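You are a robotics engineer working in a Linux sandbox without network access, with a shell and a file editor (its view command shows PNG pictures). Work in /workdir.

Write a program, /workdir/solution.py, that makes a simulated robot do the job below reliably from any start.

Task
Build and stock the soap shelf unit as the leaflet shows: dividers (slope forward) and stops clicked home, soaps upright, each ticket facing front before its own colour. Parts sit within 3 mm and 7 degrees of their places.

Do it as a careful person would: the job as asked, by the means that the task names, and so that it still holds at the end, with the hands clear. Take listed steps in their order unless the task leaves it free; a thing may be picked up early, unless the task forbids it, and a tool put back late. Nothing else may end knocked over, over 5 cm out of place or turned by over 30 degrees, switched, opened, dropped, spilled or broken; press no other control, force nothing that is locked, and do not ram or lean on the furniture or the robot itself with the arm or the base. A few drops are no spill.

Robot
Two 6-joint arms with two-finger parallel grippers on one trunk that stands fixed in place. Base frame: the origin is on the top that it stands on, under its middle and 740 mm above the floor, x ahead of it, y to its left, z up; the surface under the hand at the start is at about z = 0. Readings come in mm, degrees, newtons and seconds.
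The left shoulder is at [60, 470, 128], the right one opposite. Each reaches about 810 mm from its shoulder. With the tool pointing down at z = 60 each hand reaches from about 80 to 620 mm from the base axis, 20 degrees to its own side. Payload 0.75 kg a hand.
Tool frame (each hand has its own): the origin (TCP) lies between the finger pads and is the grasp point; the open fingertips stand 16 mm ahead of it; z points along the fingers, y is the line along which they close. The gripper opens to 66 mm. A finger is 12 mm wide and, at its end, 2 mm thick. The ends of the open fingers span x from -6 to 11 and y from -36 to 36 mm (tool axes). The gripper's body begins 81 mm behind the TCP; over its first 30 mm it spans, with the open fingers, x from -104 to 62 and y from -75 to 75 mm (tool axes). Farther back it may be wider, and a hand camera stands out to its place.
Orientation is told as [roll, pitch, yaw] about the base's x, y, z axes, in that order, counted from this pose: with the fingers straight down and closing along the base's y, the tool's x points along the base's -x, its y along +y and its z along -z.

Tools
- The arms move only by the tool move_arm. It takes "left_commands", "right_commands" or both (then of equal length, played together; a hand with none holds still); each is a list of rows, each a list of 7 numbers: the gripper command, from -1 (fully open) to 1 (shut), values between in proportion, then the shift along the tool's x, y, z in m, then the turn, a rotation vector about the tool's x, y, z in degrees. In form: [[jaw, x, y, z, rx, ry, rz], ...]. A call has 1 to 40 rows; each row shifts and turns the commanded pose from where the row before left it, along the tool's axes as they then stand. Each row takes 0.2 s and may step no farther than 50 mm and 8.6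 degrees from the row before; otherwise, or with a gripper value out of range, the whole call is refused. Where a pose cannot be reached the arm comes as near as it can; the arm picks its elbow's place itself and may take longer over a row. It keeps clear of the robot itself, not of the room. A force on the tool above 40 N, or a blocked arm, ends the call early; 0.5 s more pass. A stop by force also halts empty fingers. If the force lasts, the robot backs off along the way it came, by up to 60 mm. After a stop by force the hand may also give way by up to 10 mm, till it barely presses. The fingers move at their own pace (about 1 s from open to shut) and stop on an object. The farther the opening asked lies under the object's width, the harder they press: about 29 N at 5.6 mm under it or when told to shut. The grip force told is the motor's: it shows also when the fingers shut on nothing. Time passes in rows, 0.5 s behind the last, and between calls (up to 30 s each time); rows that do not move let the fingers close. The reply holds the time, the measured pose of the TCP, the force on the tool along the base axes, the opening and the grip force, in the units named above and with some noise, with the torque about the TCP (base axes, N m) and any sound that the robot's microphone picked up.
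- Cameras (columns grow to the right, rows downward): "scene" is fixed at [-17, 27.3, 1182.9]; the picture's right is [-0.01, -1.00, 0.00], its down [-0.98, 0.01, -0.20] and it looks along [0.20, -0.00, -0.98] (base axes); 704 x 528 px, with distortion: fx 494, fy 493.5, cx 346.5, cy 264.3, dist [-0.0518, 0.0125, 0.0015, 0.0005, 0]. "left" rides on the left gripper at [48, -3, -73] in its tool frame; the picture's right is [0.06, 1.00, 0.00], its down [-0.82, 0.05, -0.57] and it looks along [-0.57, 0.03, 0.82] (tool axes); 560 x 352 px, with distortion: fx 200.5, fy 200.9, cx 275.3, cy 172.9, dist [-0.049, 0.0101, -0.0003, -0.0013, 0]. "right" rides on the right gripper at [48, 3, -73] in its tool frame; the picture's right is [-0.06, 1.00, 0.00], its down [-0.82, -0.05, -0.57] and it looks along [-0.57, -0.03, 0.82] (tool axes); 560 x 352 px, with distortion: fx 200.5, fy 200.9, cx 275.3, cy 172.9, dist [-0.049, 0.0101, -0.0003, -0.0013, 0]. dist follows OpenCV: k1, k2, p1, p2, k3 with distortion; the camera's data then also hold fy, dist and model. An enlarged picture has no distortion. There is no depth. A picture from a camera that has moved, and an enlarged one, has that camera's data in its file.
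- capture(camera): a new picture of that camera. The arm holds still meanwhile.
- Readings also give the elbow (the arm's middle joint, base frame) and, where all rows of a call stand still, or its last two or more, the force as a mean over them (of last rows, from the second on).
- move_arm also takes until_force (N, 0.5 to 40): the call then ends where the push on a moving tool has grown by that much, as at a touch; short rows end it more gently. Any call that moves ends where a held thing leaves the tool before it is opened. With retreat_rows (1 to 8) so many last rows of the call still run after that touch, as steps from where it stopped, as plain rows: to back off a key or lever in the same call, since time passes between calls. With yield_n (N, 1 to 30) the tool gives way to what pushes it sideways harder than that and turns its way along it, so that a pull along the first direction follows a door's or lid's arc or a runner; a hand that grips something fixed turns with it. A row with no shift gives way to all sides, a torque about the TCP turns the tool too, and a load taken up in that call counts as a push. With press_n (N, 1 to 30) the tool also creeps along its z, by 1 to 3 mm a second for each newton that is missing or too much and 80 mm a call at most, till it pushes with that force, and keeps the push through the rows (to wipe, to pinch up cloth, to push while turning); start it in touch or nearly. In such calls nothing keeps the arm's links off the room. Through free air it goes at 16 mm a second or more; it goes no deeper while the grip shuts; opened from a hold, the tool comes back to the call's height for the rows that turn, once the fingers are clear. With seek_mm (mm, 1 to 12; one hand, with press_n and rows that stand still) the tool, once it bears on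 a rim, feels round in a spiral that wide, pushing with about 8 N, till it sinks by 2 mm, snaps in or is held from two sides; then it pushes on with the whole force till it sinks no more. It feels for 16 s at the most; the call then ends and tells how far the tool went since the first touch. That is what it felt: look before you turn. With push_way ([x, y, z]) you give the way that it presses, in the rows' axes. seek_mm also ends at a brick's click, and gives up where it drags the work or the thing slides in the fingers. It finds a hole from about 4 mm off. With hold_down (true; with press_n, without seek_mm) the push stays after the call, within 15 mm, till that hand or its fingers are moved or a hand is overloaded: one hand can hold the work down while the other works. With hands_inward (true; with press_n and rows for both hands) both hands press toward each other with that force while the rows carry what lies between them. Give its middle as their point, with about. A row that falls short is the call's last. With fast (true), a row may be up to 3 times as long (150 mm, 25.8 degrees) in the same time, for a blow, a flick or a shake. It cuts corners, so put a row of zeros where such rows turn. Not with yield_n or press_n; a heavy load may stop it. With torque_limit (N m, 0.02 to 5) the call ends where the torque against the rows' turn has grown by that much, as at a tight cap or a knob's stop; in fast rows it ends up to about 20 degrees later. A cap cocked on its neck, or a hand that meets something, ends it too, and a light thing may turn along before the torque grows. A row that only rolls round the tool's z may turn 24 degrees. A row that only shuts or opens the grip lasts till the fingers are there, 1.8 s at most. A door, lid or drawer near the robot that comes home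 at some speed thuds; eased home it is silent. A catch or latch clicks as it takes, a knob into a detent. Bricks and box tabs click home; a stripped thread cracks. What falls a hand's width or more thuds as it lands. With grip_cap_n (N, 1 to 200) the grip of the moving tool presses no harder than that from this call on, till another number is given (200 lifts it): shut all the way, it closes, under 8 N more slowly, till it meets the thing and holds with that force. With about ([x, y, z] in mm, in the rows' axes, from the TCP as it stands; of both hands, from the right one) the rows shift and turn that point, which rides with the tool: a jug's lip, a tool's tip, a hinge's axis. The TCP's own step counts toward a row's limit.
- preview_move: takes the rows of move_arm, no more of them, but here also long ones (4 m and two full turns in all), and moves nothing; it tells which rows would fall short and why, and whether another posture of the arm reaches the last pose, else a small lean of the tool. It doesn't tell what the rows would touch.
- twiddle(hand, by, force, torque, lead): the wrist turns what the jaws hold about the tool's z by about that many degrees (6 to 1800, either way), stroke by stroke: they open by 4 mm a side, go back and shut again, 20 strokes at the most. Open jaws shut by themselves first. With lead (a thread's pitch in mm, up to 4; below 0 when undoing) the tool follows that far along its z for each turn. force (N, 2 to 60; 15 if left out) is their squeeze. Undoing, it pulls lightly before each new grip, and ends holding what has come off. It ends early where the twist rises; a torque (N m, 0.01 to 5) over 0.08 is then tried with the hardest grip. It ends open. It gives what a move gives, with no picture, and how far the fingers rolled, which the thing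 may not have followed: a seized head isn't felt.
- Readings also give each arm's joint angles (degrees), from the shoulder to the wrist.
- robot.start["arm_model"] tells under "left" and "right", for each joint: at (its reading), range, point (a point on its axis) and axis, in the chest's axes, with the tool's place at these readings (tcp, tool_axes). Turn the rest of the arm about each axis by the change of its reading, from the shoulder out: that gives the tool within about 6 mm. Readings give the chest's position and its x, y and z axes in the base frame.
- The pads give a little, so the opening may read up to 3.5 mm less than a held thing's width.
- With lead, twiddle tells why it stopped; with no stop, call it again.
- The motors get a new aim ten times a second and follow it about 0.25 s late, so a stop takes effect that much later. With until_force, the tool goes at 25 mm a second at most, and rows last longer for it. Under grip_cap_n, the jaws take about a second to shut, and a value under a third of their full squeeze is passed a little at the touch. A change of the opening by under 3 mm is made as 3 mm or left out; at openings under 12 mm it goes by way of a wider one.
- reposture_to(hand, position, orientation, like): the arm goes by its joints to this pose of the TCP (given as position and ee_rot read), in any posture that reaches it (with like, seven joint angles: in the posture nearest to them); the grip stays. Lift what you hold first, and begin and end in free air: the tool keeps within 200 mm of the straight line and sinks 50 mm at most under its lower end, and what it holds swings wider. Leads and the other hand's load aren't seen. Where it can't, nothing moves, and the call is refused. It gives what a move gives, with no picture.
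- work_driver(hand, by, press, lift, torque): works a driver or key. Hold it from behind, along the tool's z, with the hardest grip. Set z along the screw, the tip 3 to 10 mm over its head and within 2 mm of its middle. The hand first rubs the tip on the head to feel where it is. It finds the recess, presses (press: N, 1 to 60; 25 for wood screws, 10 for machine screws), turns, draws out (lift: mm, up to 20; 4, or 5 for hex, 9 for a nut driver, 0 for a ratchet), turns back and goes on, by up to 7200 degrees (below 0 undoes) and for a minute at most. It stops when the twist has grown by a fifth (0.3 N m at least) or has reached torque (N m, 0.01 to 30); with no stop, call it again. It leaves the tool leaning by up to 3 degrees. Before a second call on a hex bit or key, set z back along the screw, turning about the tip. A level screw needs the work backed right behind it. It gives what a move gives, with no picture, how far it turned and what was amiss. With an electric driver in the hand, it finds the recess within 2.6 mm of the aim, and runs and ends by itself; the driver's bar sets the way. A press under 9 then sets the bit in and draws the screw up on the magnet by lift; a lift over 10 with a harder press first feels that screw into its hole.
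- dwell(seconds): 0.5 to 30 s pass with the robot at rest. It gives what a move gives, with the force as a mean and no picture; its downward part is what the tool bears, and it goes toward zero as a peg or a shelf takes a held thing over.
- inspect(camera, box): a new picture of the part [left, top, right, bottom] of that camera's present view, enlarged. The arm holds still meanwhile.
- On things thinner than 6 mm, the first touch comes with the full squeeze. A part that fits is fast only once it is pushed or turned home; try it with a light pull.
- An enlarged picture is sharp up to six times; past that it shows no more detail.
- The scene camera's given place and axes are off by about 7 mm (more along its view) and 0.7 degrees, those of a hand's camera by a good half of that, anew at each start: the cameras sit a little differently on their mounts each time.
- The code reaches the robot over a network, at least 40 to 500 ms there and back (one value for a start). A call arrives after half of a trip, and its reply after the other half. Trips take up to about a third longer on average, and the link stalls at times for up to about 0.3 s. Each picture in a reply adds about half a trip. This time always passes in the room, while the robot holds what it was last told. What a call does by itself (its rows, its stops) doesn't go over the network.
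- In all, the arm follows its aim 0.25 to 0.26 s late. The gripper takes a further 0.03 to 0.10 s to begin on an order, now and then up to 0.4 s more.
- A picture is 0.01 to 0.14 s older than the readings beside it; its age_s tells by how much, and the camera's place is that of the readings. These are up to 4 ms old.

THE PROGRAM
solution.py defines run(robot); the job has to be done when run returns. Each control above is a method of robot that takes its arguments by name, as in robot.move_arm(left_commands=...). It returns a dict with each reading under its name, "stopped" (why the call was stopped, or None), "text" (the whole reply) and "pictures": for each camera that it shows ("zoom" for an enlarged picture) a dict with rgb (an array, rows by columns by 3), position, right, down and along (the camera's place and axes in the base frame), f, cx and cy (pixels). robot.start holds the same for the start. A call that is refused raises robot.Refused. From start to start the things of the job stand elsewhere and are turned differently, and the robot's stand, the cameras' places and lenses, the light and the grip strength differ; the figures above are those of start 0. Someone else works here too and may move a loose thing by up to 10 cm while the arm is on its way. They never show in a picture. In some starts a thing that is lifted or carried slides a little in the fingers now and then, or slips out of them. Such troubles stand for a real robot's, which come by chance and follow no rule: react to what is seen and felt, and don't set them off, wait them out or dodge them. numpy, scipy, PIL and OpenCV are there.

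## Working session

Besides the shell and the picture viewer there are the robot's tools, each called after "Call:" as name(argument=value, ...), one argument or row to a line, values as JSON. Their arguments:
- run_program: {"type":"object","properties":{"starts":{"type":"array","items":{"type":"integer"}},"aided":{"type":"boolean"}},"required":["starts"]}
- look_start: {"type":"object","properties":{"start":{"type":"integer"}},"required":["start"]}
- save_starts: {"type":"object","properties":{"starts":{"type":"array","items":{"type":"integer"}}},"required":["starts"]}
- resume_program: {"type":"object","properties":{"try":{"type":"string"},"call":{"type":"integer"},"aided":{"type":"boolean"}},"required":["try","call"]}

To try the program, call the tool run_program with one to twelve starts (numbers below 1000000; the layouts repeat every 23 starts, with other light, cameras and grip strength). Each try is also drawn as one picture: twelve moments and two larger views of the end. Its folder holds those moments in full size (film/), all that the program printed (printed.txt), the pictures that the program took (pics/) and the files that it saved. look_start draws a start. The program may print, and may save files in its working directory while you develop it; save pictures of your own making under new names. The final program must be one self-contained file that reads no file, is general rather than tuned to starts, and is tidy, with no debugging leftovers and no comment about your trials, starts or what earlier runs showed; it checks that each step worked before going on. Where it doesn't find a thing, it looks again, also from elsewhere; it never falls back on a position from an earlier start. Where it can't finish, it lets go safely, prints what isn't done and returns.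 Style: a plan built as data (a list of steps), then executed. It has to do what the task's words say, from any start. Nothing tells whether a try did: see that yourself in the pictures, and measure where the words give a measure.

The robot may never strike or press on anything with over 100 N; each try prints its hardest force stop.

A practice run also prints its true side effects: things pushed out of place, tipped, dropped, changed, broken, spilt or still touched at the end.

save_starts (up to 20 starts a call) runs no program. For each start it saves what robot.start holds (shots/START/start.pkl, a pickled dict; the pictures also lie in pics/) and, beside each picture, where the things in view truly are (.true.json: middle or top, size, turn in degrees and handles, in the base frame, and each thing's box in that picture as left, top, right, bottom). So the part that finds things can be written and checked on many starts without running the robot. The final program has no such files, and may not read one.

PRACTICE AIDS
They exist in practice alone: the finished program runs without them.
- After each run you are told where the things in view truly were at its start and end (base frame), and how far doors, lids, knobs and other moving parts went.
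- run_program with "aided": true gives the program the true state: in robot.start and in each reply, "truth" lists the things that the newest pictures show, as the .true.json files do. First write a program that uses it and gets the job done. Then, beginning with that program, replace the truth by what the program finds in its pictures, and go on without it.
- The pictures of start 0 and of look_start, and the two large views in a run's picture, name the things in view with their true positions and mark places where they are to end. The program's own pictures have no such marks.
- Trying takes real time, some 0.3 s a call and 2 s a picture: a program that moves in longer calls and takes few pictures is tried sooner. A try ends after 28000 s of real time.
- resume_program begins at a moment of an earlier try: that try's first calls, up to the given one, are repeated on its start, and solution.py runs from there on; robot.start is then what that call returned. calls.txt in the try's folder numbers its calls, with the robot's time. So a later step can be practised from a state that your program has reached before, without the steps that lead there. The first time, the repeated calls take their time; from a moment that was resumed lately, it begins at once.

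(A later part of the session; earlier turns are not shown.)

```bash
cd /workdir && cat src/g_arm.py src/h_room.py
```

```text
# ---------------------------------------------------------------- moving one arm

WIDEST = 66.0
UP = np.array([0.0, 0.0, 1.0])


class Trouble(Exception):
    """Something did not come out as planned."""


def tool_at(position, yaw=0.0, tilt=0.0):
    """A tool frame pointing down; a tilt leans the wrist toward the hand camera's side."""
    return frame(position, turn(2, yaw) @ turn(1, -tilt) @ DOWN)


def raised(t, height):
    return shifted(t, height * UP)


class Arm:
    """One arm, led ahead of its wanted joint angles by as much as friction holds each joint back."""

    # Each joint's lead in degrees: for its way, for its way times its load, for its load, and a constant.
    LEADS = np.array([[0.14, 0, 0, 0], [0.6, 0.05, -0.15, -0.25], [0.42, 0, -0.08, 0],
                      [0.15, 0, -0.55, 0], [0.2, 0.05, -0.5, 0], [0.23, 0, 0, 0]])
    LEAD_SPREAD = np.array([[0.03, 0, 0, 0.03], [0.12, 0.02, 0.03, 0.15], [0.07, 0.01, 0.03, 0.15],
                            [0.03, 0.05, 0.15, 0.04], [0.04, 0.08, 0.15, 0.05], [0.04, 0, 0, 0.04]])
    LEAD_DRIFT = np.array([0.02, 0.06, 0.06, 0.02, 0.04, 0.02])
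    SCATTER = np.array([0.1, 0.17, 0.17, 0.12, 0.15, 0.15])
    STIFFNESS = np.array([0.75, 4.0, 3.6, 1.3, 0.65, 0.18])
    CHOICES = [np.flatnonzero([number >> joint & 1 for joint in range(6)]) for number in range(1, 64)]
    LONGEST = 598.0

    def __init__(self, robot, survey, side):
        self.robot, self.survey, self.side = robot, survey, side
        self.shoulder = survey.shoulders[side]
        self.outward = 1 if side == "left" else -1
        self.sounds = []
        self.read(robot.start)
        self.aim, self.opening = self.q.copy(), WIDEST
        self.leads, self.lead_doubt = self.LEADS.copy(), np.array([np.diag(row ** 2) for row in self.LEAD_SPREAD])
        self.load = self.grip = None
        self.parked = self.aim_known = False

    def read(self, reply):
        self.reply = reply
        self.width = reply[self.side + "_gripper_width"]
        self.q = joints_for(self.shoulder, tool_reading(reply, self.side))

    @property
    def tool(self):
        return self.survey.tool(self.side, self.q)

    @property
    def point(self):
        """The point of the tool that matters: the foot of what it holds, or else the pads."""
        return PINCH if self.load is None else self.load.pose[:3, 3]

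    def span(self, tool):
        return np.linalg.norm(tool[:3, 3] - HAND * tool[:3, 2] - self.shoulder)

    def joints(self, tool):
        """Joint readings for a tool frame, leaned outward about the point as far as the arm's length asks."""
        pivot = frame(apply(tool, self.point))
        axis = unit(np.cross(pivot[:3, 3] - self.shoulder, UP))
        low, high, leaned = 0.0, 70.0, tool
        for _ in range(12 if self.span(tool) > self.LONGEST else 0):
            lean = (low + high) / 2
            leaned = pivot @ twist(np.r_[0, 0, 0, lean * axis]) @ inverse(pivot) @ tool
            low, high = (lean, high) if self.span(leaned) > self.LONGEST else (low, lean)
        return self.survey.joints(self.side, leaned)

    def lead_terms(self, q, way):
        load, way = gravity_torques(self.shoulder, q), np.broadcast_to(way, 6)
        return np.stack([way, way * np.abs(load), load, np.ones(6)], 1)

    def led(self, q, way):
        """The command under which the joints arrive at q, each moving its way (-1 to 1)."""
        return q + np.sum(self.leads * self.lead_terms(q, way), 1)

    def learn_leads(self, q, way):
        """Improve the leads from how far the joints came to rest off q."""
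        self.lead_doubt[:, 3, 3] += self.LEAD_DRIFT ** 2
        for joint, terms in enumerate(self.lead_terms(q, way)):
            if way[joint]:
                doubt = self.lead_doubt[joint]
                gain = doubt @ terms / (terms @ doubt @ terms + 0.2 ** 2)
                self.leads[joint] += gain * np.clip(q[joint] - self.q[joint], -0.7, 0.7)
                doubt -= np.outer(gain, terms @ doubt)

    def line(self, tools, step, start=None):
        """Joint angles along the straight ways through some tool frames."""
        path, start = [], self.tool if start is None else start
        for tool in tools:
            count = int(np.linalg.norm(tool[:3, 3] - start[:3, 3]) / step) + 1
            path += [self.joints(between(start, tool, (i + 1) / count)) for i in range(count)]
            start = tool
        return path

    def rows(self, aims):
        """The rows that take the command through these joint angles."""
        rows, last = [], self.aim
        for aim in aims:
            for count in itertools.count(1):
                tools = [chain(self.shoulder, last + (aim - last) * i / count)[0] for i in range(count + 1)]
                steps = np.array([untwist(inverse(a) @ b) for a, b in zip(tools, tools[1:])])
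                if np.linalg.norm(steps[:, :3], axis=1).max() < 40 and np.linalg.norm(steps[:, 3:], axis=1).max() < 8.4:
                    break
            jaw = 1 - 2 * self.opening / WIDEST
            rows += [[jaw, *(step[:3] / 1000).tolist(), *step[3:].tolist()] for step in steps]
            last = aim
        return rows

    def command(self, aims, **options):
        """Send the command through these joint angles; False if the robot cut the move short."""
        rows, self.parked = self.rows(aims), False
        for first in range(0, len(rows), 40):
            self.read(self.robot.move_arm(**{self.side + "_commands": rows[first:first + 40]}, **options))
            self.sounds.append(str(self.reply.get("heard", "")))
            if self.reply["stopped"] or "out of reach" in self.reply["text"]:
                self.aim, self.aim_known = self.q.copy(), False
                self.lead_doubt[:, 3, 3] += (5 * self.LEAD_DRIFT) ** 2
                return False
        self.aim = aims[-1]
        return True

    def heard(self, sound):
        return any(sound in words for words in self.sounds)

    def follow(self, path, free=True):
        """Move through joint angles. In free air, learn the leads from where the joints come to rest."""
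        aims, last, way = [], self.q, np.zeros(6)
        for q in path:
            moving = np.abs(q - last) > 0.02
            turned = np.where(moving, np.sign(q - last), way)
            if np.any((turned != way)[1:3]):
                aims.append(self.led(last, 0.8 * turned + 0.2 * way))
            last, way = q, turned
            aims.append(self.led(q, way))
        if not self.command(aims):
            raise Trouble(f"the {self.side} arm was stopped: {self.reply['stopped'] or 'out of reach'}")
        if free:
            self.learn_leads(last, way)

    def go(self, *tools, step=10.0, free=True):
        self.follow(self.line(tools, step), free)

    def miss(self, tool):
        """Shift of the point and turn, in the robot's axes, still wanting to a tool frame."""
        now = self.tool
        turned = Rotation.from_matrix(tool[:3, :3] @ now[:3, :3].T).as_rotvec(degrees=True)
        return np.r_[apply(tool, self.point) - apply(now, self.point), turned]

    def slopes(self):
        """Shift of the point and turn of the tool for a degree of each joint."""
        tool, points, axes = chain(self.shoulder, self.survey.true_joints(self.side, self.q))
        return np.vstack([np.radians(np.cross(axes, apply(tool, self.point) - points)).T, axes.T])

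    def correction(self, tool, slack):
        """The small move of as few joints as pays, toward a tool frame."""
        slopes, miss, best = self.slopes() / slack[:, None], self.miss(tool) / slack, (np.inf, None)
        for joints in self.CHOICES:
            step = np.zeros(6)
            step[joints] = np.linalg.lstsq(slopes[:, joints], miss, rcond=None)[0]
            cost = np.sum((slopes @ step - miss) ** 2) + np.sum((slopes[:, joints] * self.SCATTER[joints]) ** 2)
            if cost < best[0]:
                best = (cost, step)
        return self.q + best[1]

    def settle(self, tool, slack, free=True):
        """Correct until the tool is at a frame, within a slack for each shift and turn that grows with each try."""
        slack = np.array(slack, float)
        for attempt in range(10):
            if np.all(np.abs(self.miss(tool)) < slack * (1 + 0.15 * attempt)):
                break
            self.follow([self.correction(tool, slack)], free)

    def push(self, newtons):
        """Bear straight down on what the point rests on."""
        torques = -newtons * np.degrees(self.slopes()[2]) / 1000
        self.command([self.led(self.q, np.clip(torques, -1, 1)) + torques / self.STIFFNESS] * 2)

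    def set_jaw(self, opening, **options):
        """Let the arm rest where it is, and work the fingers until they stand still."""
        self.command([self.led(self.q, 0)])
        self.opening = float(np.clip(opening, 0, WIDEST))
        for _ in range(4):
            width = self.width
            self.command([self.aim] * 2, **options)
            if abs(self.width - width) < 0.4 or abs(self.width - opening) < 0.6:
                break

    def pin_aim(self):
        """Rows are steps from a command that is not told, so give the command once outright."""
        tool = chain(self.shoulder, self.aim)[0]
        angles = Rotation.from_matrix(tool[:3, :3] @ DOWN).as_euler("xyz", degrees=True)
        with contextlib.suppress(self.robot.Refused):
            self.read(self.robot.reposture_to(hand=self.side, position=tool[:3, 3].tolist(), orientation=angles.tolist()))
            self.leads[:, 3] = self.LEADS[:, 3]
        self.aim_known = True

    def park(self):
        """Draw the hand up and in, then swing it out to its own side."""
        if not self.parked:
            rest = joints_for(self.shoulder, tool_at((300, 520 * self.outward, 260), 10 * self.outward))
            lift = self.line([raised(self.tool, max(0.0, 150 - apply(self.tool, self.point)[2]))], 25)
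            self.follow(lift + [np.r_[lift[-1][0], rest[1:5], lift[-1][5]], rest], self.aim_known)
            self.parked = True
        if not self.aim_known:
            self.pin_aim()
# ---------------------------------------------------------------- what stands where

@dataclass(eq=False)
class Part:
    """A part with its holder (a fixture, a hand or the table) and its frame in the holder's."""
    shape: Shape
    holder: str
    pose: np.ndarray
    home: bool = False


FIXTURES = {"base": BASE, "rack": RACK}
HOLDERS = ("base", "rack", "table")
HERE = np.eye(4)
BACKDROP = (block((-900, 900), (-900, 900), (300, 350), "table", edges=False), HERE)
UPRIGHT = [flat(0, 0, yaw) for yaw in range(0, 180, 10)]


def racked_parts():
    rows = [(DIVIDER, x, 0.0) for x in RACK_DIVIDER_XS]
    rows += [(shape, x, y) for shape, x in ((FRONT_STOP, RACK_FRONT_STOP_X), (BACK_STOP, RACK_BACK_STOP_X)) for y in LANES]
    rows += [(TICKETS[colour], 0.0, y) for colour, y in zip(("orange", "green", "pink"), LANES)]
    return [Part(shape, "rack", flat(x, y, 0, RACK_FLOOR)) for shape, x, y in rows]


def keep_outs(base, rack):
    """Room left to the other kit beside the rack, the leaflet behind the base, the camera's pole and the arms' feet."""
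    def space(xs, ys, zs):
        return block(xs, ys, zs, "table", spacing=1e3)

    foot = max(190.0, apply(inverse(base) @ rack, RACK.corners)[:, 0].max() + 15)
    leaflet = wedge("table", (90, (foot + 54, foot + 250), (-230, 230)), (260, (foot + 156, foot + 250), (-230, 230)), spacing=1e3)
    return [(space((-50, 330), (112, 250), (0, 94)), rack), (space((-50, 330), (138, 700), (0, 122)), rack), (leaflet, base),
            (space((-25, 25), (-25, 25), (0, 1200)), HERE), (space((-45, 45), (-45, 45), (0, 25)), HERE)] + [
            (space((-100, 115), (y - 55, y + 55), (0, 160)), HERE) for y in (-470, 470)]


class Room:
    """The robot's picture of the bench, kept up to date from its cameras."""

    def __init__(self, robot):
        self.robot = robot
        self.survey = Survey(robot.start)
        self.arms = {side: Arm(robot, self.survey, side) for side in SIDES}
        self.parts = racked_parts()
        self.surroundings = []

    def frame_of(self, holder):
        if holder in self.arms:
            return self.arms[holder].tool
        return self.survey.fixture(holder) if holder in FIXTURES else HERE

    def pose_of(self, part):
        return self.frame_of(part.holder) @ part.pose

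    def bodies_on(self, holder, without=None):
        """A holder's own body and its parts, in the holder's frame."""
        own = [(FIXTURES[holder], HERE)] if holder in FIXTURES else []
        return own + [body for part in self.parts if part.holder == holder and part is not without
                      for body in placed(part.shape, part.pose)]

    def bodies(self, holders=HOLDERS, without=None):
        return [body for holder in holders if holder in self.survey.fixtures or holder not in FIXTURES
                for body in moved(self.frame_of(holder), self.bodies_on(holder, without))]

    def obstacles(self, without=None):
        return Obstacles(self.bodies(without=without) + self.surroundings)

    def hand_screens(self, camera, without=None):
        """The fingers and what they hold, in their own camera's frame."""
        if camera not in self.arms:
            return []
        bodies = fingers(self.arms[camera].width) + self.bodies_on(camera, without)
        return moved(inverse(self.survey.mount(camera)), bodies)

    def capture(self, camera):
        return Picture(self.robot.capture(camera=camera)["pictures"][camera])

    def zoom(self, camera, picture, points, margin=6):
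        """An enlarged picture of the points (camera's frame) of a wide one."""
        pixels = picture.project(points)
        low = np.clip(pixels.min(0) - margin, 0, picture.size - 24)
        high = np.clip(pixels.max(0) + margin, low + 24, picture.size)
        return Picture(self.robot.inspect(camera=camera, box=[int(v) for v in (*low, *high)])["pictures"]["zoom"])

    def zoom_on(self, camera, wide, solid, pose, margin):
        return self.zoom(camera, wide, apply(inverse(self.survey.camera(camera, wide)) @ pose, solid.corners), margin)

    def fit_fixture(self, camera, picture, name, near=None):
        """Fit a fixture with its parts, beginning where it is expected or at a frame in the room."""
        guess, doubt = self.survey.predict(camera, picture, name)
        others = self.bodies([holder for holder in HOLDERS if holder != name])
        scenery = [(TABLE, HERE)] + moved(inverse(self.frame_of(name)), others)
        start = None if near is None else inverse(self.survey.camera(camera, picture)) @ near
        return fit_edges(picture, guess, 4 * doubt, self.bodies_on(name), scenery, self.hand_screens(camera),
                         reaches_for(picture, guess, doubt), start)

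    def fit_part(self, camera, picture, part, doubt, pose=None):
        """Fit one part, expected at a frame in the room; the fit's frame is given in the room, too."""
        pose, view = self.pose_of(part) if pose is None else pose, self.survey.camera(camera, picture)
        scenery = moved(inverse(self.pose_of(part)), [(TABLE, HERE)] + self.bodies(without=part))
        guess = inverse(view) @ pose
        fit = fit_edges(picture, guess, doubt, placed(part.shape, HERE), scenery, self.hand_screens(camera, part))
        return replace(fit, pose=view @ fit.pose)

    def fit_held(self, side, picture):
        """Fit the part in a hand, which can slide and swivel between the pads; the frame is given in the tool."""
        arm = self.arms[side]
        doubt = carried(spread((4, 0.3, 4), (0.4, 5, 0.4)), inverse(arm.load.pose) @ frame(PINCH))
        fit = self.fit_part(side, picture, arm.load, doubt)
        return replace(fit, pose=inverse(arm.tool) @ fit.pose)

    def fit_fingers(self, side, wide):
        """Learn how the camera sits on the hand from the fingertips."""
        model, mount = fingers(self.arms[side].width, FINGER_SEEN), self.survey.mount(side)
        tips = np.concatenate([apply(pose, solid.corners[solid.corners[:, 2] > 0]) for solid, pose in model])
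        picture = self.zoom(side, wide, apply(inverse(mount), tips), 40)
        guess, doubt = self.survey.predict(side, picture, "fingers")
        fits = [fit_edges(picture, guess, doubt, model, [BACKDROP], [], (24, 16, 10, 6, 4, 3, 2, 2), guess @ frame((x, y, 0)))
                for x, y in ((0, 0), (4, 0), (-4, 0), (0, 4), (0, -4))]
        fit = max(fits, key=lambda fit: fit.seen)
        if fit.share > 0.6:
            self.survey.add(side, picture, "fingers", fit)
        return fit

    def look(self, side, name):
        """A fixture's frame as this hand's camera sees it now, and the picture."""
        picture = self.capture(side)
        fit = self.fit_fixture(side, picture, name)
        if fit.share < 0.36:
            raise Trouble(f"the {name} is not where it was")
        self.survey.add(side, picture, name, fit)
        return self.survey.camera(side, picture) @ fit.pose, picture

    def first_look(self, side):
        """Find the base in the picture of a hand camera that is still far off; its lanes look alike."""
        picture = self.capture(side)
        self.fit_fingers(side, picture)
        base = self.survey.fixture("base")
        _, match = find_base(picture, inverse(base) @ self.survey.camera(side, picture), Grid((-140, -180), (140, 180), 2),
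                             np.arange(-12, 13, 2), 70, self.hand_screens(side))
        fits = [self.fit_fixture(side, picture, "base", base @ match @ flat(0, y)) for y in LANES]
        fit = max(fits, key=lambda fit: fit.share * fit.seen ** 0.25)
        if fit.share < 0.55:
            raise Trouble(f"the {side} hand's camera does not find the base")
        self.survey.add(side, picture, "base", fit)

    def confirm_fixture(self, wide, name):
        """Whether the scene camera shows a fixture about where it is thought to be."""
        self.survey.loosen(name, 2.0, 0.5)
        picture = self.zoom_on("scene", wide, FIXTURES[name], self.frame_of(name), 14)
        fit = self.fit_fixture("scene", picture, name)
        if fit.share > 0.4:
            self.survey.add("scene", picture, name, fit)
        return fit.share > 0.4

    def find_fixtures(self):
        """Find the base and the rack from above."""
        wide = self.capture("scene")
        view = self.survey.camera("scene", wide)
        searches = {"base": lambda: find_base(wide, view, BENCH, np.arange(-20, 21, 2)), "rack": lambda: find_rack(wide, view)}
        for name, search in searches.items():
            if name in self.survey.fixtures and self.confirm_fixture(wide, name):
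                continue
            self.survey.set_fixture(name, search()[1])
            if not self.confirm_fixture(wide, name):
                raise Trouble(f"the {name} was not found")
        self.surroundings = keep_outs(self.frame_of("base"), self.frame_of("rack"))

    def open_table(self, camera, picture):
        """The pixels in which loose things can stand on the table."""
        view, (width, height) = self.survey.camera(camera, picture), picture.size
        rays = picture.rays(np.dstack(np.meshgrid(np.arange(0.0, width, 4), np.arange(0.0, height, 4)))) @ view[:3, :3].T
        points = view[:3, 3] + rays * ((40 - view[2, 3]) / np.minimum(rays[..., 2:], -1e-3))
        free = (np.abs(points[..., 0] - 260) < 320) & (points[..., 1] > -660)
        free &= apply(inverse(self.frame_of("rack")), points)[..., 1] < 100
        free = cv2.resize(free.astype(np.float32), (width, height))
        for solid, pose in self.bodies(FIXTURES):
            if apply(inverse(view) @ pose, solid.corners)[:, 2].min() > 20:
                free *= 1 - filled(outline(picture, inverse(view) @ pose, solid), picture.size)
        return free

    def find_soaps(self, camera):
        """Bring the soaps on the table up to date from a new picture."""
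        wide = self.capture(camera)
        view, like, free = self.survey.camera(camera, wide), likeness(wide), self.open_table(camera, wide)
        for colour, shape in SOAPS.items():
            unseen = [part for part in self.parts if part.shape is shape and part.holder == "table"]
            new = []
            for _, pose in find_coloured(wide, view, like[colour] * free, shape.solids[0], UPRIGHT):
                same = [part for part in unseen if distance(part.pose, pose) < 12 and abs(wrap(yaw_of(part.pose) - yaw_of(pose), 180)) < 25]
                if same:
                    unseen.remove(same[0])
                    continue
                part = Part(shape, "table", pose)
                picture = self.zoom_on(camera, wide, shape.solids[0], pose, 50) if camera == "scene" else wide
                fit = self.fit_part(camera, picture, part, spread((8, 8, 3), (0.7, 0.7, 12)))
                if fit.share > 0.4:
                    new.append(Part(shape, "table", levelled(fit.pose)))
            for part in new:
                if sum(other.shape is shape for other in self.parts) >= 2 and unseen:
                    self.parts.remove(unseen.pop(int(np.argmin([distance(part.pose, other.pose) for other in unseen]))))
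                self.parts.append(part)
```

```bash
cd /workdir && cat src/i_planning.py src/j_handling.py
```

```text
# ---------------------------------------------------------------- choosing hands, grips and ways

@dataclass(frozen=True, eq=False)
class Grip:
    """A way to hold a part by its top: the width held, how far down, the openings before and after, the squeeze."""
    yaw: float
    width: float
    depth: float
    approach: float
    release: float
    newtons: float
    cost: float
    tool: np.ndarray = None

    def holds(self, width):
        return max(self.width - 4, 0.7) < width < self.width + 2


@dataclass(frozen=True, eq=False)
class Place:
    """Where a part is to stand. It comes in by the points of its way (back, up) and is lined up at the second."""
    holder: str
    pose: np.ndarray
    way: tuple


@dataclass(frozen=True, eq=False)
class Hop:
    part: Part
    side: str
    grip: Grip
    place: Place
    cost: float


def spot_of(place):
    return (place.holder, *np.round(place.pose[:2, 3]))


TILTS = (-32, -24, -16, -10, -5, 0, 5, 10, 16, 24, 32, 40)
ONTO_TABLE = ((0, 35), (0, 12), (0, 2))


@functools.cache
def grips_for(shape):
    """Grips on a part's top: across a plate's faces, or either way across a soap, which is squeezed gently."""
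    if shape.kind == "soap":
        kinds = [Grip(0, shape.length, 15, WIDEST, shape.length + 5, 11, 0.0), Grip(0, shape.length, 6, WIDEST, shape.length + 3, 11, 1.5),
                 Grip(90, shape.thickness, 15, 48, shape.thickness + 7, 11, 0.0)]
    else:
        kinds = [Grip(90, shape.thickness, 18 if shape is DIVIDER else 12, 16, 13, 200, 0.0)]
    return [replace(kind, tool=tool_at((shape.height - kind.depth) * UP, kind.yaw + about, tilt) @ frame(-PINCH),
                    cost=kind.cost + (tilt / 16) ** 2 + 0.3 * (tilt < 0))
            for kind, about, tilt in itertools.product(kinds, (0, 180), TILTS)]


def posture_cost(arm, tool, rise):
    """How ill a tool frame, and the same one raised, suits an arm; inf beyond its reach."""
    span = max(arm.span(tool) + 4, arm.span(raised(tool, rise)))
    if span > arm.LONGEST:
        return np.inf
    q = arm.survey.joints(arm.side, tool)
    spare = min(np.min(q - JOINT_LOW), np.min(JOINT_HIGH - q), q[4] - 20)
    return np.inf if spare < 6 else (max(span - 570, 0) / 25) ** 2 + max(25 - spare, 0) / 15 + (q[5] / 150) ** 2


def crowding_cost(obstacles, tool, opening):
    """How near the hand comes to other things; inf where it would touch."""
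    tips = obstacles.clearance(moved(tool, fingers(opening, FINGER[:1])), 5.0)
    rest = obstacles.clearance(moved(tool, fingers(opening, FINGER[1:])), 12.0) - 4
    body = obstacles.clearance([(solid, tool) for solid in HAND_BODY], 24.0) - 8
    spare = min(tips / 5, rest / 8, body / 16)
    return np.inf if spare < 0 else 4 * (1 - spare) ** 2


class Planner:
    """Chooses the next carry toward a place: straight there, or to a halt from which it can be gripped anew."""

    RELAY = 7.0

    def __init__(self, room):
        self.room = room
        self.mishaps = collections.Counter()

    def costs(self, part, pose, rise, taking):
        """The cost of each hand and grip for a part standing at a frame in the room."""
        obstacles, costs = self.room.obstacles(part), {}
        for (side, arm), grip in itertools.product(self.room.arms.items(), grips_for(part.shape)):
            cost = posture_cost(arm, pose @ grip.tool, rise)
            if cost < np.inf:
                cost += crowding_cost(obstacles, pose @ grip.tool, grip.approach if taking else grip.release)
            if cost < np.inf:
                costs[side, grip] = cost + grip.cost / 2
        return costs

    def arrivals(self, part, place):
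        """The cost of each hand and grip at a place, with the way round that the part goes there."""
        turns = [flat(0, 0, yaw) for yaw in ((0, 180) if part.shape.kind == "soap" else (0,))]
        places = [replace(place, pose=place.pose @ t) for t in turns]
        return [(each, self.costs(part, self.room.frame_of(each.holder) @ each.pose, each.way[1][1], False)) for each in places]

    def best_hop(self, part, departures, arrivals):
        hops = [Hop(part, *key, place, departures[key] + costs[key] + 3 * self.mishaps[part, key[0]] + 3 * self.mishaps[key])
                for place, costs in arrivals for key in costs.keys() & departures.keys()]
        return min(hops, key=lambda hop: hop.cost, default=None)

    def halts_for(self, part, slots):
        """Where a part can change hands: a plate in a free slot, a soap on a free spot between the arms."""
        if part.shape.kind != "soap":
            return slots
        obstacles = self.room.obstacles(part)
        spots = [flat(x, y) for x in range(110, 260, 25) for y in range(-180, 121, 30)]
        gaps = [obstacles.clearance(placed(part.shape, raised(spot, 1)), 45.0) for spot in spots]
        worth = [room - abs(spot[1, 3]) / 6 - abs(spot[0, 3] - 150) / 10 if room > 14 else -np.inf for spot, room in zip(spots, gaps)]
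        return [Place("table", spots[i] @ flat(0, 0, yaw), ONTO_TABLE) for i in np.argsort(worth)[::-1][:4]
                if worth[i] > -np.inf for yaw in (0, 90)]

    def next_hop(self, parts, place, halts):
        """The first carry of the cheapest way to bring one of the parts to a place."""
        departures = {part: self.costs(part, self.room.pose_of(part), 15, True) for part in parts}
        arrivals = {part: self.arrivals(part, place) for part in parts}
        hops = [self.best_hop(part, departures[part], arrivals[part]) for part in parts]
        if min((hop.cost for hop in hops if hop), default=np.inf) > self.RELAY:
            for part in parts:
                for halt in self.halts_for(part, halts):
                    first = self.best_hop(part, departures[part], self.arrivals(part, halt))
                    if first:
                        onward = self.costs(part, self.room.frame_of(halt.holder) @ halt.pose, 15, True)
                        second = self.best_hop(part, onward, arrivals[part])
                        hops.append(second and replace(first, cost=first.cost + second.cost + self.RELAY))
        if not any(hops):
            raise Trouble("no hand reaches both the part and its place")
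        return min(filter(None, hops), key=lambda hop: hop.cost)

    def onward_hop(self, arm, places):
        """The best carry, for a part already in a hand, to one of the places; the first is the one wanted."""
        departures = {(arm.side, arm.grip): 0.0}
        hops = [self.best_hop(arm.load, departures, self.arrivals(arm.load, place)) for place in places]
        costs = [hop.cost + self.RELAY * (number > 0) + 5 * self.mishaps[arm.load, spot_of(hop.place)] if hop else np.inf
                 for number, hop in enumerate(hops)]
        if min(costs) == np.inf:
            raise Trouble(f"there is no place to put a {arm.load.shape.kind}")
        return hops[int(np.argmin(costs))]

    def route(self, arm, goal):
        """Joint angles up, across as low as is clear of everything, and down to a tool frame."""
        obstacles, start = self.room.obstacles(), arm.tool
        bodies = hand(max(arm.width, arm.opening)) + self.room.bodies_on(arm.side)
        heights = [apply(tool, arm.point)[2] for tool in (start, goal)]
        best = (-np.inf, None)
        lowest = min(heights) if distance(start, goal) < 80 else max(min(heights), SOAPS["green"].height + 20)
        for level in np.arange(lowest, max(*heights, 220) + 30, 15):
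            up, over = (raised(tool, max(level - height, 0)) for tool, height in zip((start, goal), heights))
            a, b = arm.joints(up), arm.joints(over)
            count = int(max(distance(up, over) / 15, np.abs(b - a).max() / 8)) + 1
            room = 18.0
            for q in np.linspace(a, b, count + 1):
                tool = self.room.survey.tool(arm.side, q)
                room = min(obstacles.clearance(moved(tool, bodies), room), apply(tool, arm.point)[2] - 10)
                if room <= best[0]:
                    break
            if room > best[0] + 1:
                best = (room, arm.line([up], 20) + [a, b, b] + arm.line([goal], 25, over))
            if best[0] >= 17:
                break
        return best[1]
# ---------------------------------------------------------------- taking and putting

def squared(held, width_axis):
    """A held part's frame in the tool, with the faces that the fingers press on set true between them."""
    across = held[:3, width_axis] * np.sign(held[1, width_axis])
    true = twist(np.r_[0, 0, 0, np.degrees(np.cross(across, (0, 1, 0)))])
    held = frame(PINCH) @ true @ frame(-PINCH) @ held
    return shifted(held, (0, -held[1, 3], 0))


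class Handler:
    """Moves the hands about and picks parts up, looking before each grip."""

    VIEWS = ((0, 70, 140, -80, 10), (-20, 80, 125, 0, 0), (-30, 70, 125, -45, 20))
    AT_GRIP = (0.9, 0.9, 1.6, 1.3, 1.3, 0.8)

    def __init__(self, room, planner):
        self.room, self.planner = room, planner

    def travel(self, arm, goal):
        for other in self.room.arms.values():
            if other is not arm or not arm.aim_known:
                other.park()
        arm.follow(self.planner.route(arm, goal))

    def calibrate(self, arm):
        """Learn how an arm and its camera truly stand from a few views of the base."""
        for number, (x, y, z, yaw, tilt) in enumerate(self.VIEWS):
            self.travel(arm, tool_at(self.room.frame_of("base")[:3, 3] + (x, y * arm.outward, z), yaw * arm.outward, tilt))
            if number == 0:
                self.room.first_look(arm.side)
            else:
                self.room.look(arm.side, "base")

    def locate(self, arm, part, doubt):
        """A standing part's frame as the hand's camera sees it."""
        if part.holder in FIXTURES:
            holder, picture = self.room.look(arm.side, part.holder)
            pose = holder @ part.pose
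            fit = self.room.fit_part(arm.side, picture, part, spread(0.7, 1.0), pose)
            if part.shape.kind == "soap":
                fit = self.room.fit_part(arm.side, picture, part, spread((2, 2, 1), 2.0), pose)
                part.pose = raised(levelled(inverse(holder) @ fit.pose), DECK)
                pose = holder @ part.pose
        else:
            fit = self.room.fit_part(arm.side, self.room.capture(arm.side), part, spread((doubt, doubt, 1.5), (0.4, 0.4, doubt)))
            pose = fit.pose
            if fit.share < 0.45:
                self.room.parts.remove(part)
                raise Trouble(f"a {part.shape.kind} is not where it was")
            part.pose = levelled(pose)
        return pose

    def take(self, hop):
        arm, part, grip = self.room.arms[hop.side], hop.part, hop.grip
        above = grip.depth + 12
        arm.opening = grip.approach
        self.travel(arm, raised(self.room.pose_of(part) @ grip.tool, above + 16))
        tool = self.locate(arm, part, 8) @ grip.tool
        arm.go(raised(tool, above))
        tool = self.locate(arm, part, 3) @ grip.tool
        arm.settle(raised(tool, above), (1.5, 1.5, 3, 1.5, 1.5, 1.5))
        arm.go(tool, step=8)
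        pose = self.locate(arm, part, 2)
        arm.settle(pose @ grip.tool, self.AT_GRIP)
        tool = arm.tool
        arm.set_jaw(0, grip_cap_n=grip.newtons)
        if not grip.holds(arm.width):
            raise Trouble(f"the fingers missed a {part.shape.kind}")
        if part.holder in FIXTURES:
            self.room.survey.loosen(part.holder, *((1.5, 0.5) if part.holder == "rack" else (0.2, 0.1)))
        part.holder, part.home, arm.load, arm.grip = arm.side, False, part, grip
        part.pose = squared(inverse(tool) @ pose, int(grip.width == part.shape.length))
        arm.go(raised(tool, 8), raised(tool, 16), step=6, free=False)
        self.check_hold(arm, self.room.capture(arm.side))

    def check_hold(self, arm, picture):
        """Make sure that the part is still held, and see how it sits in the fingers."""
        part = arm.load
        if not arm.grip.holds(arm.width):
            part.holder, arm.load = "lost", None
            raise Trouble(f"a {part.shape.kind} slipped out")
        fit = self.room.fit_held(arm.side, picture)
        if fit.share > 0.5 and part.shape.kind == "soap":
            part.pose = fit.pose


class Placing:
    """One go at standing a held part in a place."""

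    # Trial offsets across and along a slot, and the pushes that bring a part home.
    SEARCH = ((0, 0), (0, 0), (0, 2), (0, -2), (1.5, 0), (-1.5, 0), (0, 4), (0, -4), (0, 0))
    PUSHES = (5, 12, 18, 24, 30, 35)
    AT_GATE = (1.1, 1.1, 2.0, 1.0, 1.0, 0.7)
    AT_REST = (1.2, 1.0, 2.5, 1.5, 1.5, 1.5)

    def __init__(self, handler, hop, click):
        self.handler, self.room, self.click = handler, handler.room, click
        self.arm, self.part, self.place = self.room.arms[hop.side], hop.part, hop.place
        self.holder, self.offset = self.room.frame_of(hop.place.holder), (0, 0)

    def tool(self, back, up):
        """The tool's frame with the part at a point of its way."""
        return self.holder @ shifted(self.place.pose @ flat(*self.offset), (back, 0, up)) @ inverse(self.part.pose)

    def height(self):
        return -self.arm.miss(self.tool(0, 0))[2]

    def look(self):
        if self.place.holder in FIXTURES:
            self.holder, picture = self.room.look(self.arm.side, self.place.holder)
        else:
            picture = self.room.capture(self.arm.side)
        self.handler.check_hold(self.arm, picture)

    def seat_plate(self):
        """Enter the slot and push, harder each time, until the plate clicks or stands on the floor."""
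        arm = self.arm
        arm.sounds.clear()
        arm.go(self.tool(*self.place.way[-1]), step=5, free=False)
        for newtons in self.PUSHES if self.click else self.PUSHES[:3]:
            arm.push(newtons)
            if arm.heard("snap") or self.height() > 6.5 or (not self.click and self.height() < 1.8):
                break
        seated = arm.heard("snap") if self.click else self.height() < 2.6
        arm.push(0)
        return seated

    def lower_soap(self):
        """Go down stage by stage, as long as nothing holds the soap up."""
        for back, up in self.place.way[2:]:
            self.arm.go(self.tool(back, up), step=6, free=False)
            self.look()
            if self.height() > up + 4:
                return False
        self.arm.settle(self.tool(*self.place.way[-1]), self.AT_REST, free=False)
        self.arm.go(self.tool(0, -1.5), step=4, free=False)
        return self.height() < 2.5

    def lead_in(self):
        start, gate = self.place.way[:2]
        self.handler.travel(self.arm, self.tool(*start))
        self.look()
        self.arm.go(self.tool(*start), self.tool(*gate))
        for self.offset in self.SEARCH:
            self.look()
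            self.arm.settle(self.tool(*gate), self.AT_GATE)
            if self.lower_soap() if self.part.shape.kind == "soap" else self.seat_plate():
                return
            self.arm.go(self.tool(*gate), step=6, free=False)
        raise Trouble(f"a {self.part.shape.kind} does not go into its place")

    def carry_out(self):
        """Stand the part in its place, let go, and look at it."""
        arm, part = self.arm, self.part
        self.lead_in()
        arm.set_jaw(arm.grip.release)
        part.holder, part.pose, arm.load = self.place.holder, self.place.pose, None
        tool = arm.tool
        arm.go(raised(tool, 14), raised(tool, arm.grip.depth + 22), step=8, free=False)
        self.handler.locate(arm, part, 3)
```

```bash
cd /workdir && cat src/k_job.py exp/trace.py dev.py build.py ed.py; cat /tmp/a1.py; ls runs
```

```text
# ---------------------------------------------------------------- the job

@dataclass(frozen=True, eq=False)
class Step:
    """One part of the leaflet: its name, its shape, its place in the base, and whether it has to click."""
    name: str
    shape: Shape
    place: Place
    click: bool = False


def slot(x, y, yaw, start):
    return Place("base", flat(x, y, yaw, SLOT_FLOOR), ((0, start), (0, 14), (0, 3)))


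def shelf(x, y, way):
    return Place("base", flat(x, y, 0, DECK), way)


FRONT_SOAP_X, BACK_SOAP_X = -12.2, 16.5
INTO_FRONT_ROW = ((6, 64), (4, 55), (4, 41), (3, 15), (0, 2))
INTO_BACK_ROW = ((14, 66), (-1.1, 57), (-1.1, 43), (-0.5, 22), (0, 2))
LEFT_TO_RIGHT = list(zip(COLOURS, LANES))
RIGHT_TO_LEFT = LEFT_TO_RIGHT[::-1]

# The slots fill from the right, so that a free one is left in which a part can change hands.
PLAN = [
    *(Step(f"divider {n} from the right", DIVIDER, slot(DIVIDER_X, y, 90, 32), True) for n, y in enumerate(DIVIDER_YS[::-1], 1)),
    *(Step(f"front stop of the {colour} lane", FRONT_STOP, slot(FRONT_STOP_X, y, 0, 60), True) for colour, y in RIGHT_TO_LEFT),
    *(Step(f"back stop of the {colour} lane", BACK_STOP, slot(BACK_STOP_X, y, 0, 68), True) for colour, y in RIGHT_TO_LEFT),
    *(Step(f"{colour} ticket", TICKETS[colour], slot(TICKET_X, y, 0, 32)) for colour, y in RIGHT_TO_LEFT),
    *(Step(f"front {colour} soap", SOAPS[colour], shelf(FRONT_SOAP_X, y, INTO_FRONT_ROW)) for colour, y in LEFT_TO_RIGHT),
    *(Step(f"back {colour} soap", SOAPS[colour], shelf(BACK_SOAP_X, y, INTO_BACK_ROW)) for colour, y in LEFT_TO_RIGHT),
]


RACK_SLOTS = [(part.shape.kind, Place("rack", part.pose, ((0, 68), (0, 13), (0, 2)))) for part in racked_parts()]
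SLOTS = [(step.shape.kind, step.place) for step in PLAN] + RACK_SLOTS


class Job:
    """Works through the plan."""

    ATTEMPTS = 8

    def __init__(self, robot):
        self.room = Room(robot)
        self.planner = Planner(self.room)
        self.handler = Handler(self.room, self.planner)
        self.trouble = None

    def park(self):
        for arm in self.room.arms.values():
            arm.park()

    def prepare(self):
        self.park()
        self.room.find_fixtures()
        for side in ("right", "left"):
            self.handler.calibrate(self.room.arms[side])
        self.park()
        self.room.find_soaps("scene")

    def recover(self):
        """Free the empty hands, draw back, and look at the whole bench anew."""
        for arm in self.room.arms.values():
            if arm.load is None and arm.opening == 0:
                arm.set_jaw(arm.width + 12)
        self.park()
        self.room.find_fixtures()
        self.room.find_soaps("scene")

    def occupant(self, place):
        return next((part for part in self.room.parts if part.holder == place.holder and distance(part.pose, place.pose) < 8), None)

    def done(self, step):
        part = self.occupant(step.place)
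        return part is not None and part.home

    def choose_hop(self, step):
        halts = [place for kind, place in SLOTS if kind == step.shape.kind and place is not step.place and not self.occupant(place)]
        for arm in self.room.arms.values():
            if arm.load:
                return self.planner.onward_hop(arm, [step.place] + self.planner.halts_for(arm.load, halts))
        if step.shape.kind == "soap":
            self.park()
        self.room.find_soaps("scene")
        standing = self.occupant(step.place)
        parts = [standing] if standing else [part for part in self.room.parts
                                             if part.shape is step.shape and part.holder in HOLDERS and not part.home]
        parts = [part for part in parts if part.holder == "base"] or parts
        if not parts:
            raise Trouble(f"no {step.shape.kind} was found")
        return self.planner.next_hop(parts, step.place, halts)

    def advance(self, step):
        """Make one carry toward a step."""
        hop = self.choose_hop(step)
        final = spot_of(hop.place) == spot_of(step.place)
        try:
            if hop.part.holder != hop.side:
                self.handler.take(hop)
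            Placing(self.handler, hop, final and step.click).carry_out()
        except Trouble:
            self.planner.mishaps.update([(hop.part, hop.side), (hop.side, hop.grip), (hop.part, spot_of(hop.place))])
            raise
        hop.part.home = final and distance(hop.part.pose, step.place.pose) < 2.4

    def carry_out(self, step):
        for _ in range(self.ATTEMPTS):
            if self.done(step):
                break
            try:
                if self.trouble:
                    self.recover()
                self.trouble = None
                self.advance(step)
            except Trouble as trouble:
                self.trouble = trouble
        return self.done(step)


def run(robot):
    job = Job(robot)
    job.prepare()
    for step in PLAN:
        job.carry_out(step)
    job.park()
import pickle as _pk, time as _tm, traceback as _tb
_LOG=open('log.txt','w');_STATE={'n':0,'t':0.0,'job':None,'log':[],'truth':None}
def say(*a):
    _LOG.write('%4d %5.0f '%(_STATE['n'],_STATE['t'])+' '.join(np.array2string(np.round(np.asarray(x,float),1)+0.0,precision=1,suppress_small=True,max_line_width=200) if isinstance(x,np.ndarray) else f'{x:.2f}' if isinstance(x,float) else str(x) for x in a)+'\n');_LOG.flush()
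def _shape(s): return next((n for n,v in dict(DIVIDER=DIVIDER,FRONT_STOP=FRONT_STOP,BACK_STOP=BACK_STOP,**{'T'+k:v for k,v in TICKETS.items()},**{'S'+k:v for k,v in SOAPS.items()}).items() if v is s))
def _snap():
    j=_STATE['job']
    if j is None: return None
    R=j.room
    return dict(values=R.survey.values.copy(),doubt=R.survey.doubt.astype(np.float32),fixtures=set(R.survey.fixtures),parts=[(_shape(p.shape),p.holder,p.pose.copy(),p.home) for p in R.parts],arms={s:dict(q=a.q.copy(),aim=a.aim.copy(),width=a.width,opening=a.opening,leads=a.leads.copy(),grip=a.grip and dict(a.grip.__dict__)) for s,a in R.arms.items()})
class Recorder:
    def __init__(s,r): s._r=r;s.start=r.start;s.Refused=r.Refused;s._add('start',{},r.start)
    def _add(s,name,k,r):
        c=dict(r)
        if isinstance(c.get('pictures'),dict): c['pictures']={n:{a:b for a,b in p.items() if a!='rgb'} for n,p in c['pictures'].items()}
        _STATE['t']=c.get('time',_STATE['t']);_STATE['truth']=c.get('truth') or _STATE['truth']
        if name=='move_arm':
            if r['stopped'] or r.get('heard') or 'out of reach' in r['text']: say('  !!',r['stopped'],r.get('heard'),[l for l in r['text'].split('\n') if 'reach' in l or 'short' in l])
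            c.pop('text');k={a:(np.array(b,np.float32) if 'commands' in a else b) for a,b in k.items()}
        _STATE['log'].append((name,k,c,_snap() if name!='move_arm' else None))
    def __getattr__(s,name):
        f=getattr(s._r,name)
        def g(**k):
            r=f(**k);_STATE['n']+=1;s._add(name,k,r);return r
        return g
def _wrap(cls,name,after=None,before=None):
    if not hasattr(cls,name): return
    f=getattr(cls,name)
    def g(*a,**k):
        c=before(*a,**k) if before else None
        try: r=f(*a,**k)
        except Trouble as e:
            if not getattr(e,'said',0): say('TROUBLE',name,e);e.said=1
            raise
        if after: after(r,c,*a,**k)
        return r
    setattr(cls,name,g)
def _gname(g,shape):
    return '%d/%.0f/%.0f'%(g.width,g.depth,math.degrees(math.asin(-g.tool[2,0])))+' yaw %.0f'%yaw_of(g.tool@frame((0,0,0),DOWN))
def _true(part,R):
    T=_STATE['truth']
    if not T: return ''
    c=apply(R.pose_of(part),(0,0,part.shape.height/2));m=min((t for t in T if part.shape.kind in t['name']),key=lambda t:np.linalg.norm(t['centre']-c),default=None)
    return '' if m is None or np.linalg.norm(m['centre']-c)>40 else 'true-believed %s yaw %s tilt %s'%(np.round(m['centre']-c,1),m['yaw'],m['tilt'])
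_wrap(Job,'__init__',lambda r,c,j,*a:_STATE.update(job=j))
_wrap(Job,'carry_out',lambda r,c,j,s:say('STEP END',s.name,r),lambda j,s:say('STEP',s.name))
_wrap(Planner,'next_hop',lambda h,c,p,*a,**k:say('HOP',h.side,h.part.holder,h.part.pose[:2,3],'->',h.place.holder,h.place.pose[:2,3],_gname(h.grip,h.part.shape),float(h.cost)))
_wrap(Room,'fit_fixture',lambda f,c,R,cam,p,n,*a:say('  fit',cam,n,untwist(inverse(R.survey.predict(cam,p,n)[0])@f.pose),f.seen,f.share))
_wrap(Room,'fit_part',lambda f,c,R,cam,p,part,d,pose=None,**k:say('  part' if part.holder not in SIDES else '  hold %.1f'%R.arms[cam].width,part.shape.kind,untwist(inverse(R.pose_of(part) if pose is None else pose)@f.pose),f.seen,f.share,_true(part,R)))
_wrap(Room,'fit_fingers',lambda f,c,R,s,w:say('  fingers',s,f.seen,f.share,R.survey.mount(s)[:3,3]))
_wrap(Room,'find_soaps',lambda f,c,R,*a,**k:say('soaps',[(_shape(p.shape)[1],*p.pose[:2,3].round().astype(int).tolist(),round(yaw_of(p.pose))) for p in R.parts if p.holder=='table']))
_wrap(Arm,'settle',lambda r,c,a,t,*x,**k:say('  settle',_STATE['n']-c[1],c[0],'->',a.miss(t)),lambda a,t,*x,**k:(a.miss(t),_STATE['n']))
_wrap(Arm,'go',lambda r,c,a,*t,**k:say('  go',a.miss(t[-1])))
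_wrap(Handler,'travel',lambda r,c,h,a,t:say('  travel',a.miss(t)))
_wrap(Arm,'push',lambda r,c,a,n:say('  push',n,untwist(inverse(c)@a.tool),np.array(a.reply[a.side+'_ft_force'])),lambda a,n:a.tool)
_wrap(Arm,'set_jaw',lambda r,c,a,o,**k:say('  jaw',o,a.width,a.reply[a.side+'_gripper_force'],untwist(inverse(c)@a.tool)),lambda a,o,**k:a.tool)
_wrap(Handler,'take',lambda r,c,h,hop:say('  held',untwist(hop.grip.tool@hop.part.pose)))
def _zoomheld(h,a,p):
    if a.load.shape.kind!='soap' and _STATE.get('zoomed') is not a.load and a.load.pose is not None and _STATE.get('seen') is a.load:
        _STATE['zoomed']=a.load;h.room.zoom(a.side,p,apply(inverse(h.room.survey.mount(a.side))@a.load.pose,a.load.shape.solids[0].corners),10)
    _STATE['seen']=a.load
_wrap(Handler,'check_hold',None,_zoomheld)
_wrap(Placing,'seat_plate',lambda r,c,p:say('  seat',r,p.offset,float(p.height())))
_wrap(Placing,'lower_soap',lambda r,c,p:say('  seat',r,p.offset,float(p.height())))
_wrap(Placing,'carry_out',lambda r,c,p:say('  put',untwist(inverse(p.place.pose)@p.part.pose)))
_wrap(Job,'advance');_wrap(Job,'recover',None,lambda j:say('RECOVER'))
_wrap(Planner,'onward_hop',lambda h,c,p,*a,**k:say('ONWARD',h.side,'->',h.place.holder,h.place.pose[:2,3]))
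_run=run
def run(robot):
    t0=_tm.time()
    try: _run(Recorder(robot))
    except Exception: say(_tb.format_exc());print(_tb.format_exc()[-400:])
    finally:
        say('END real %.0f cpu %.0f'%(_tm.time()-t0,_tm.process_time()));_STATE['log'].append(('end',{},{},_snap()));_pk.dump(_STATE['log'],open('log.pkl','wb'))
import json, pickle, numpy as np, cv2
from PIL import Image
from mont import mont
np.set_printoptions(precision=2,suppress=True,linewidth=160)
def loadpic(p):
    p=p.replace('.png','')
    d=json.load(open(p+'.json')); d['rgb']=np.array(Image.open(p+'.png').convert('RGB')); return d
def proj(d,P):
    P=np.asarray(P,float)
    R=np.array([d['right'],d['down'],d['along']]); q=(P-np.array(d['position']))@R.T
    x=q[...,0]/q[...,2];y=q[...,1]/q[...,2]
    if 'dist' in d:
        k1,k2,p1,p2,k3=d['dist'];r=x*x+y*y;s=1+k1*r+k2*r*r
        x,y=x*s+2*p1*x*y+p2*(r+2*x*x),y*s+p1*(r+2*y*y)+2*p2*x*y
    return np.stack([d['f']*x+d['cx'],d.get('fy',d['f'])*y+d['cy']],-1)
def back(d,uv,z):
    uv=np.asarray(uv,float);R=np.array([d['right'],d['down'],d['along']])
    r=np.stack([(uv[...,0]-d['cx'])/d['f'],(uv[...,1]-d['cy'])/d['f'],np.ones(uv.shape[:-1])],-1)@R
    p=np.array(d['position']);return p+r*((z-p[2])/r[...,2])[...,None]
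def rect(d,c,yaw,z,hx,hy,s):
    a=np.radians(yaw);xs=np.arange(hx,-hx,-1/s);ys=np.arange(hy,-hy,-1/s)
    X,Y=np.meshgrid(xs,ys,indexing='ij')
    P=np.stack([c[0]+X*np.cos(a)-Y*np.sin(a),c[1]+X*np.sin(a)+Y*np.cos(a),np.full_like(X,z)],-1)
    uv=proj(d,P).astype(np.float32)
    return cv2.remap(d['rgb'],uv[...,0],uv[...,1],cv2.INTER_CUBIC)
import glob
def lastrun(n=1): return sorted(glob.glob('/workdir/runs/*'))[-n]
def loadlog(d):
    if isinstance(d,int): d=glob.glob('/workdir/runs/%03d_*'%d)[0]
    return pickle.load(open(d+'/log.pkl','rb'))
def picof(e,name=None):
    ps=e[2]['pictures'];p=dict(ps[name] if name else list(ps.values())[0])
    p['rgb']=cv2.imdecode(np.frombuffer(p['rgb'],np.uint8),1);return p
def overlay(p,pose,model,scenery=(),screens=(),scale=2,gain=None,img=None,col=(0,255,0)):
    import lib
    e=lib.visible_edges(p,pose,list(model),list(scenery),list(screens))
    if img is None:
        im=p.rgb.astype(float);g=gain or 130/np.percentile(im,75);im=np.clip(im*g,0,255).astype(np.uint8)
        im=cv2.resize(im,None,fx=scale,fy=scale,interpolation=cv2.INTER_CUBIC)
    else: im=img
    for u in p.project(lib.apply(pose,e.points)):
        u=(u+.5)*scale-.5
        cv2.circle(im,(int(u[0]*16),int(u[1]*16)),10,col,-1,cv2.LINE_AA,4)
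    return im
def rd(r,h):
    import lib
    return lib.frame(r[h+'_position'],lib.Rotation.from_euler('xyz',r[h+'_ee_rot'],degrees=True).as_matrix()@lib.DOWN)
class Run:
    """restore the program's state at a picture call"""
    def __init__(s,d):
        s.d=sorted(glob.glob('/workdir/runs/%s*'%d))[0];s.L=pickle.load(open(s.d+'/log.pkl','rb'));fs=sorted((f for f in glob.glob(s.d+'/pics/*.png') if '/000_' not in f),key=lambda f:int(f.split('/')[-1].split('_')[0]));s.files=dict(zip(s.pics(),fs));assert len(fs)==len(s.pics()),(len(fs),len(s.pics()))
    def pic(s,n,name=None):
        import lib
        ps=s.L[n][2]['pictures'];name=name or list(ps)[0];p=dict(ps[name]);p['rgb']=np.array(Image.open(s.files[n] if n else '%s/pics/000_%s.png'%(s.d,name)).convert('RGB'));return p
    def cam(s,n): return s.L[n][1]['camera']
    def room(s,n):
        import lib
        st=dict(s.L[0][2]);st['pictures']={k:s.pic(0,k) for k in st['pictures']}
        R=lib.Room(type('F',(),dict(start=st)));S=s.L[n][3]
        R.survey.values=S['values'].copy();R.survey.doubt=S['doubt'].astype(float);R.survey.fixtures=S['fixtures'];R.survey.fold()
        sh=lambda k:lib.TICKETS[k[1:]] if k[0]=='T' else lib.SOAPS[k[1:]] if k[0]=='S' else getattr(lib,k)
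        R.parts=[lib.Part(sh(k),h,p.copy(),home) for k,h,p,home in S['parts']]
        for h,a in R.arms.items():
            for k,v in S['arms'][h].items(): setattr(a,k,v)
            a.grip=a.grip and lib.Grip(**a.grip)
            a.load=next((p for p in R.parts if p.holder==h),None)
        if S['fixtures']: R.surroundings=lib.keep_outs(R.frame_of('base'),R.frame_of('rack'))
        return R
    def pics(s): return [i for i,e in enumerate(s.L) if e[0] in('capture','inspect')]
def show(p,pose,model,scenery=(),screens=(),scale=1.5,img=None,size=None):
    import lib
    if size: scale=size/max(p.size)
    e=lib.visible_edges(p,pose,list(model),list(scenery),list(screens))
    if img is None:
        im=p.rgb.astype(float);g=150/np.percentile(im,80);img=cv2.resize(np.clip(im*g,0,255).astype(np.uint8),None,fx=scale,fy=scale,interpolation=cv2.INTER_CUBIC)
    if len(e.points)==0: return img
    px,nm,off,rise=lib.edge_responses(p,pose,e,1.5);f,st=lib.edge_peaks(off,rise,1.5);blur=0.25+0.1*p.focal[0]/lib.apply(pose,e.points)[:,2]
    for u,g in zip(px,(abs(f)<2.5*blur)&(st>.08)):
        u=(u+.5)*scale-.5;cv2.circle(img,(int(u[0]*16),int(u[1]*16)),11,(0,255,0) if g else (255,0,0),-1,cv2.LINE_AA,4)
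    return img
def showall(r,n,scale=1.3,size=None):
    import lib
    R=r.room(n);p=lib.Picture(r.pic(n));c=r.cam(n);V=lib.inverse(R.survey.camera(c,p));held=R.bodies([c]) if c in R.arms else []
    scr=lib.moved(lib.inverse(R.survey.mount(c)),lib.fingers(R.arms[c].width)) if c in R.arms else []
    if held: held=lib.moved(lib.inverse(V)@lib.inverse(R.survey.mount(c)),R.bodies_on(c))
    return show(p,V,R.bodies()+held,[(lib.TABLE,lib.HERE)],scr,scale,size=size)
import glob,sys
def build(extra=(),out='solution.py',skip=()):
    fs=[f for f in sorted(glob.glob('/workdir/src/*.py')) if not any(s in f for s in skip)]+list(extra)
    open('/workdir/'+out,'w').write('\n\n'.join(open(f).read().strip('\n')+'\n' for f in fs))
if __name__=='__main__':
    build(out='lib.py')
    build(sys.argv[1:])
def sub(f,a,b,n=1):
    f='/workdir/'+f if not f.startswith('/') else f
    s=open(f).read(); assert a in s,(f,a); assert n==0 or s.count(a)==n,(f,a,s.count(a)); open(f,'w').write(s.replace(a,b))
import sys;sys.path.insert(0,'/workdir')
from dev import *
ims=[];rs={}
for a in sys.argv[1:]:
    d,n=a.split(':');d='%03d_start%s'%(int(d.split('.')[0]),d.split('.')[1]);r=rs.setdefault(d,None) or Run(d);rs[d]=r
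    im=showall(r,int(n),size=640);ims.append(im)
mont(ims,'/workdir/m1.png',2,labels=sys.argv[1:])
002_start0
003_start0
004_start1
004_start8
005_start4
006_start4
007_start0
007_start4
007_start5
008_start5
009_start5
010_start5
011_start5
012_start4
012_start5
013_start0
013_start1
013_start2
013_start3
013_start6
013_start7
013_start8
013_start9
```

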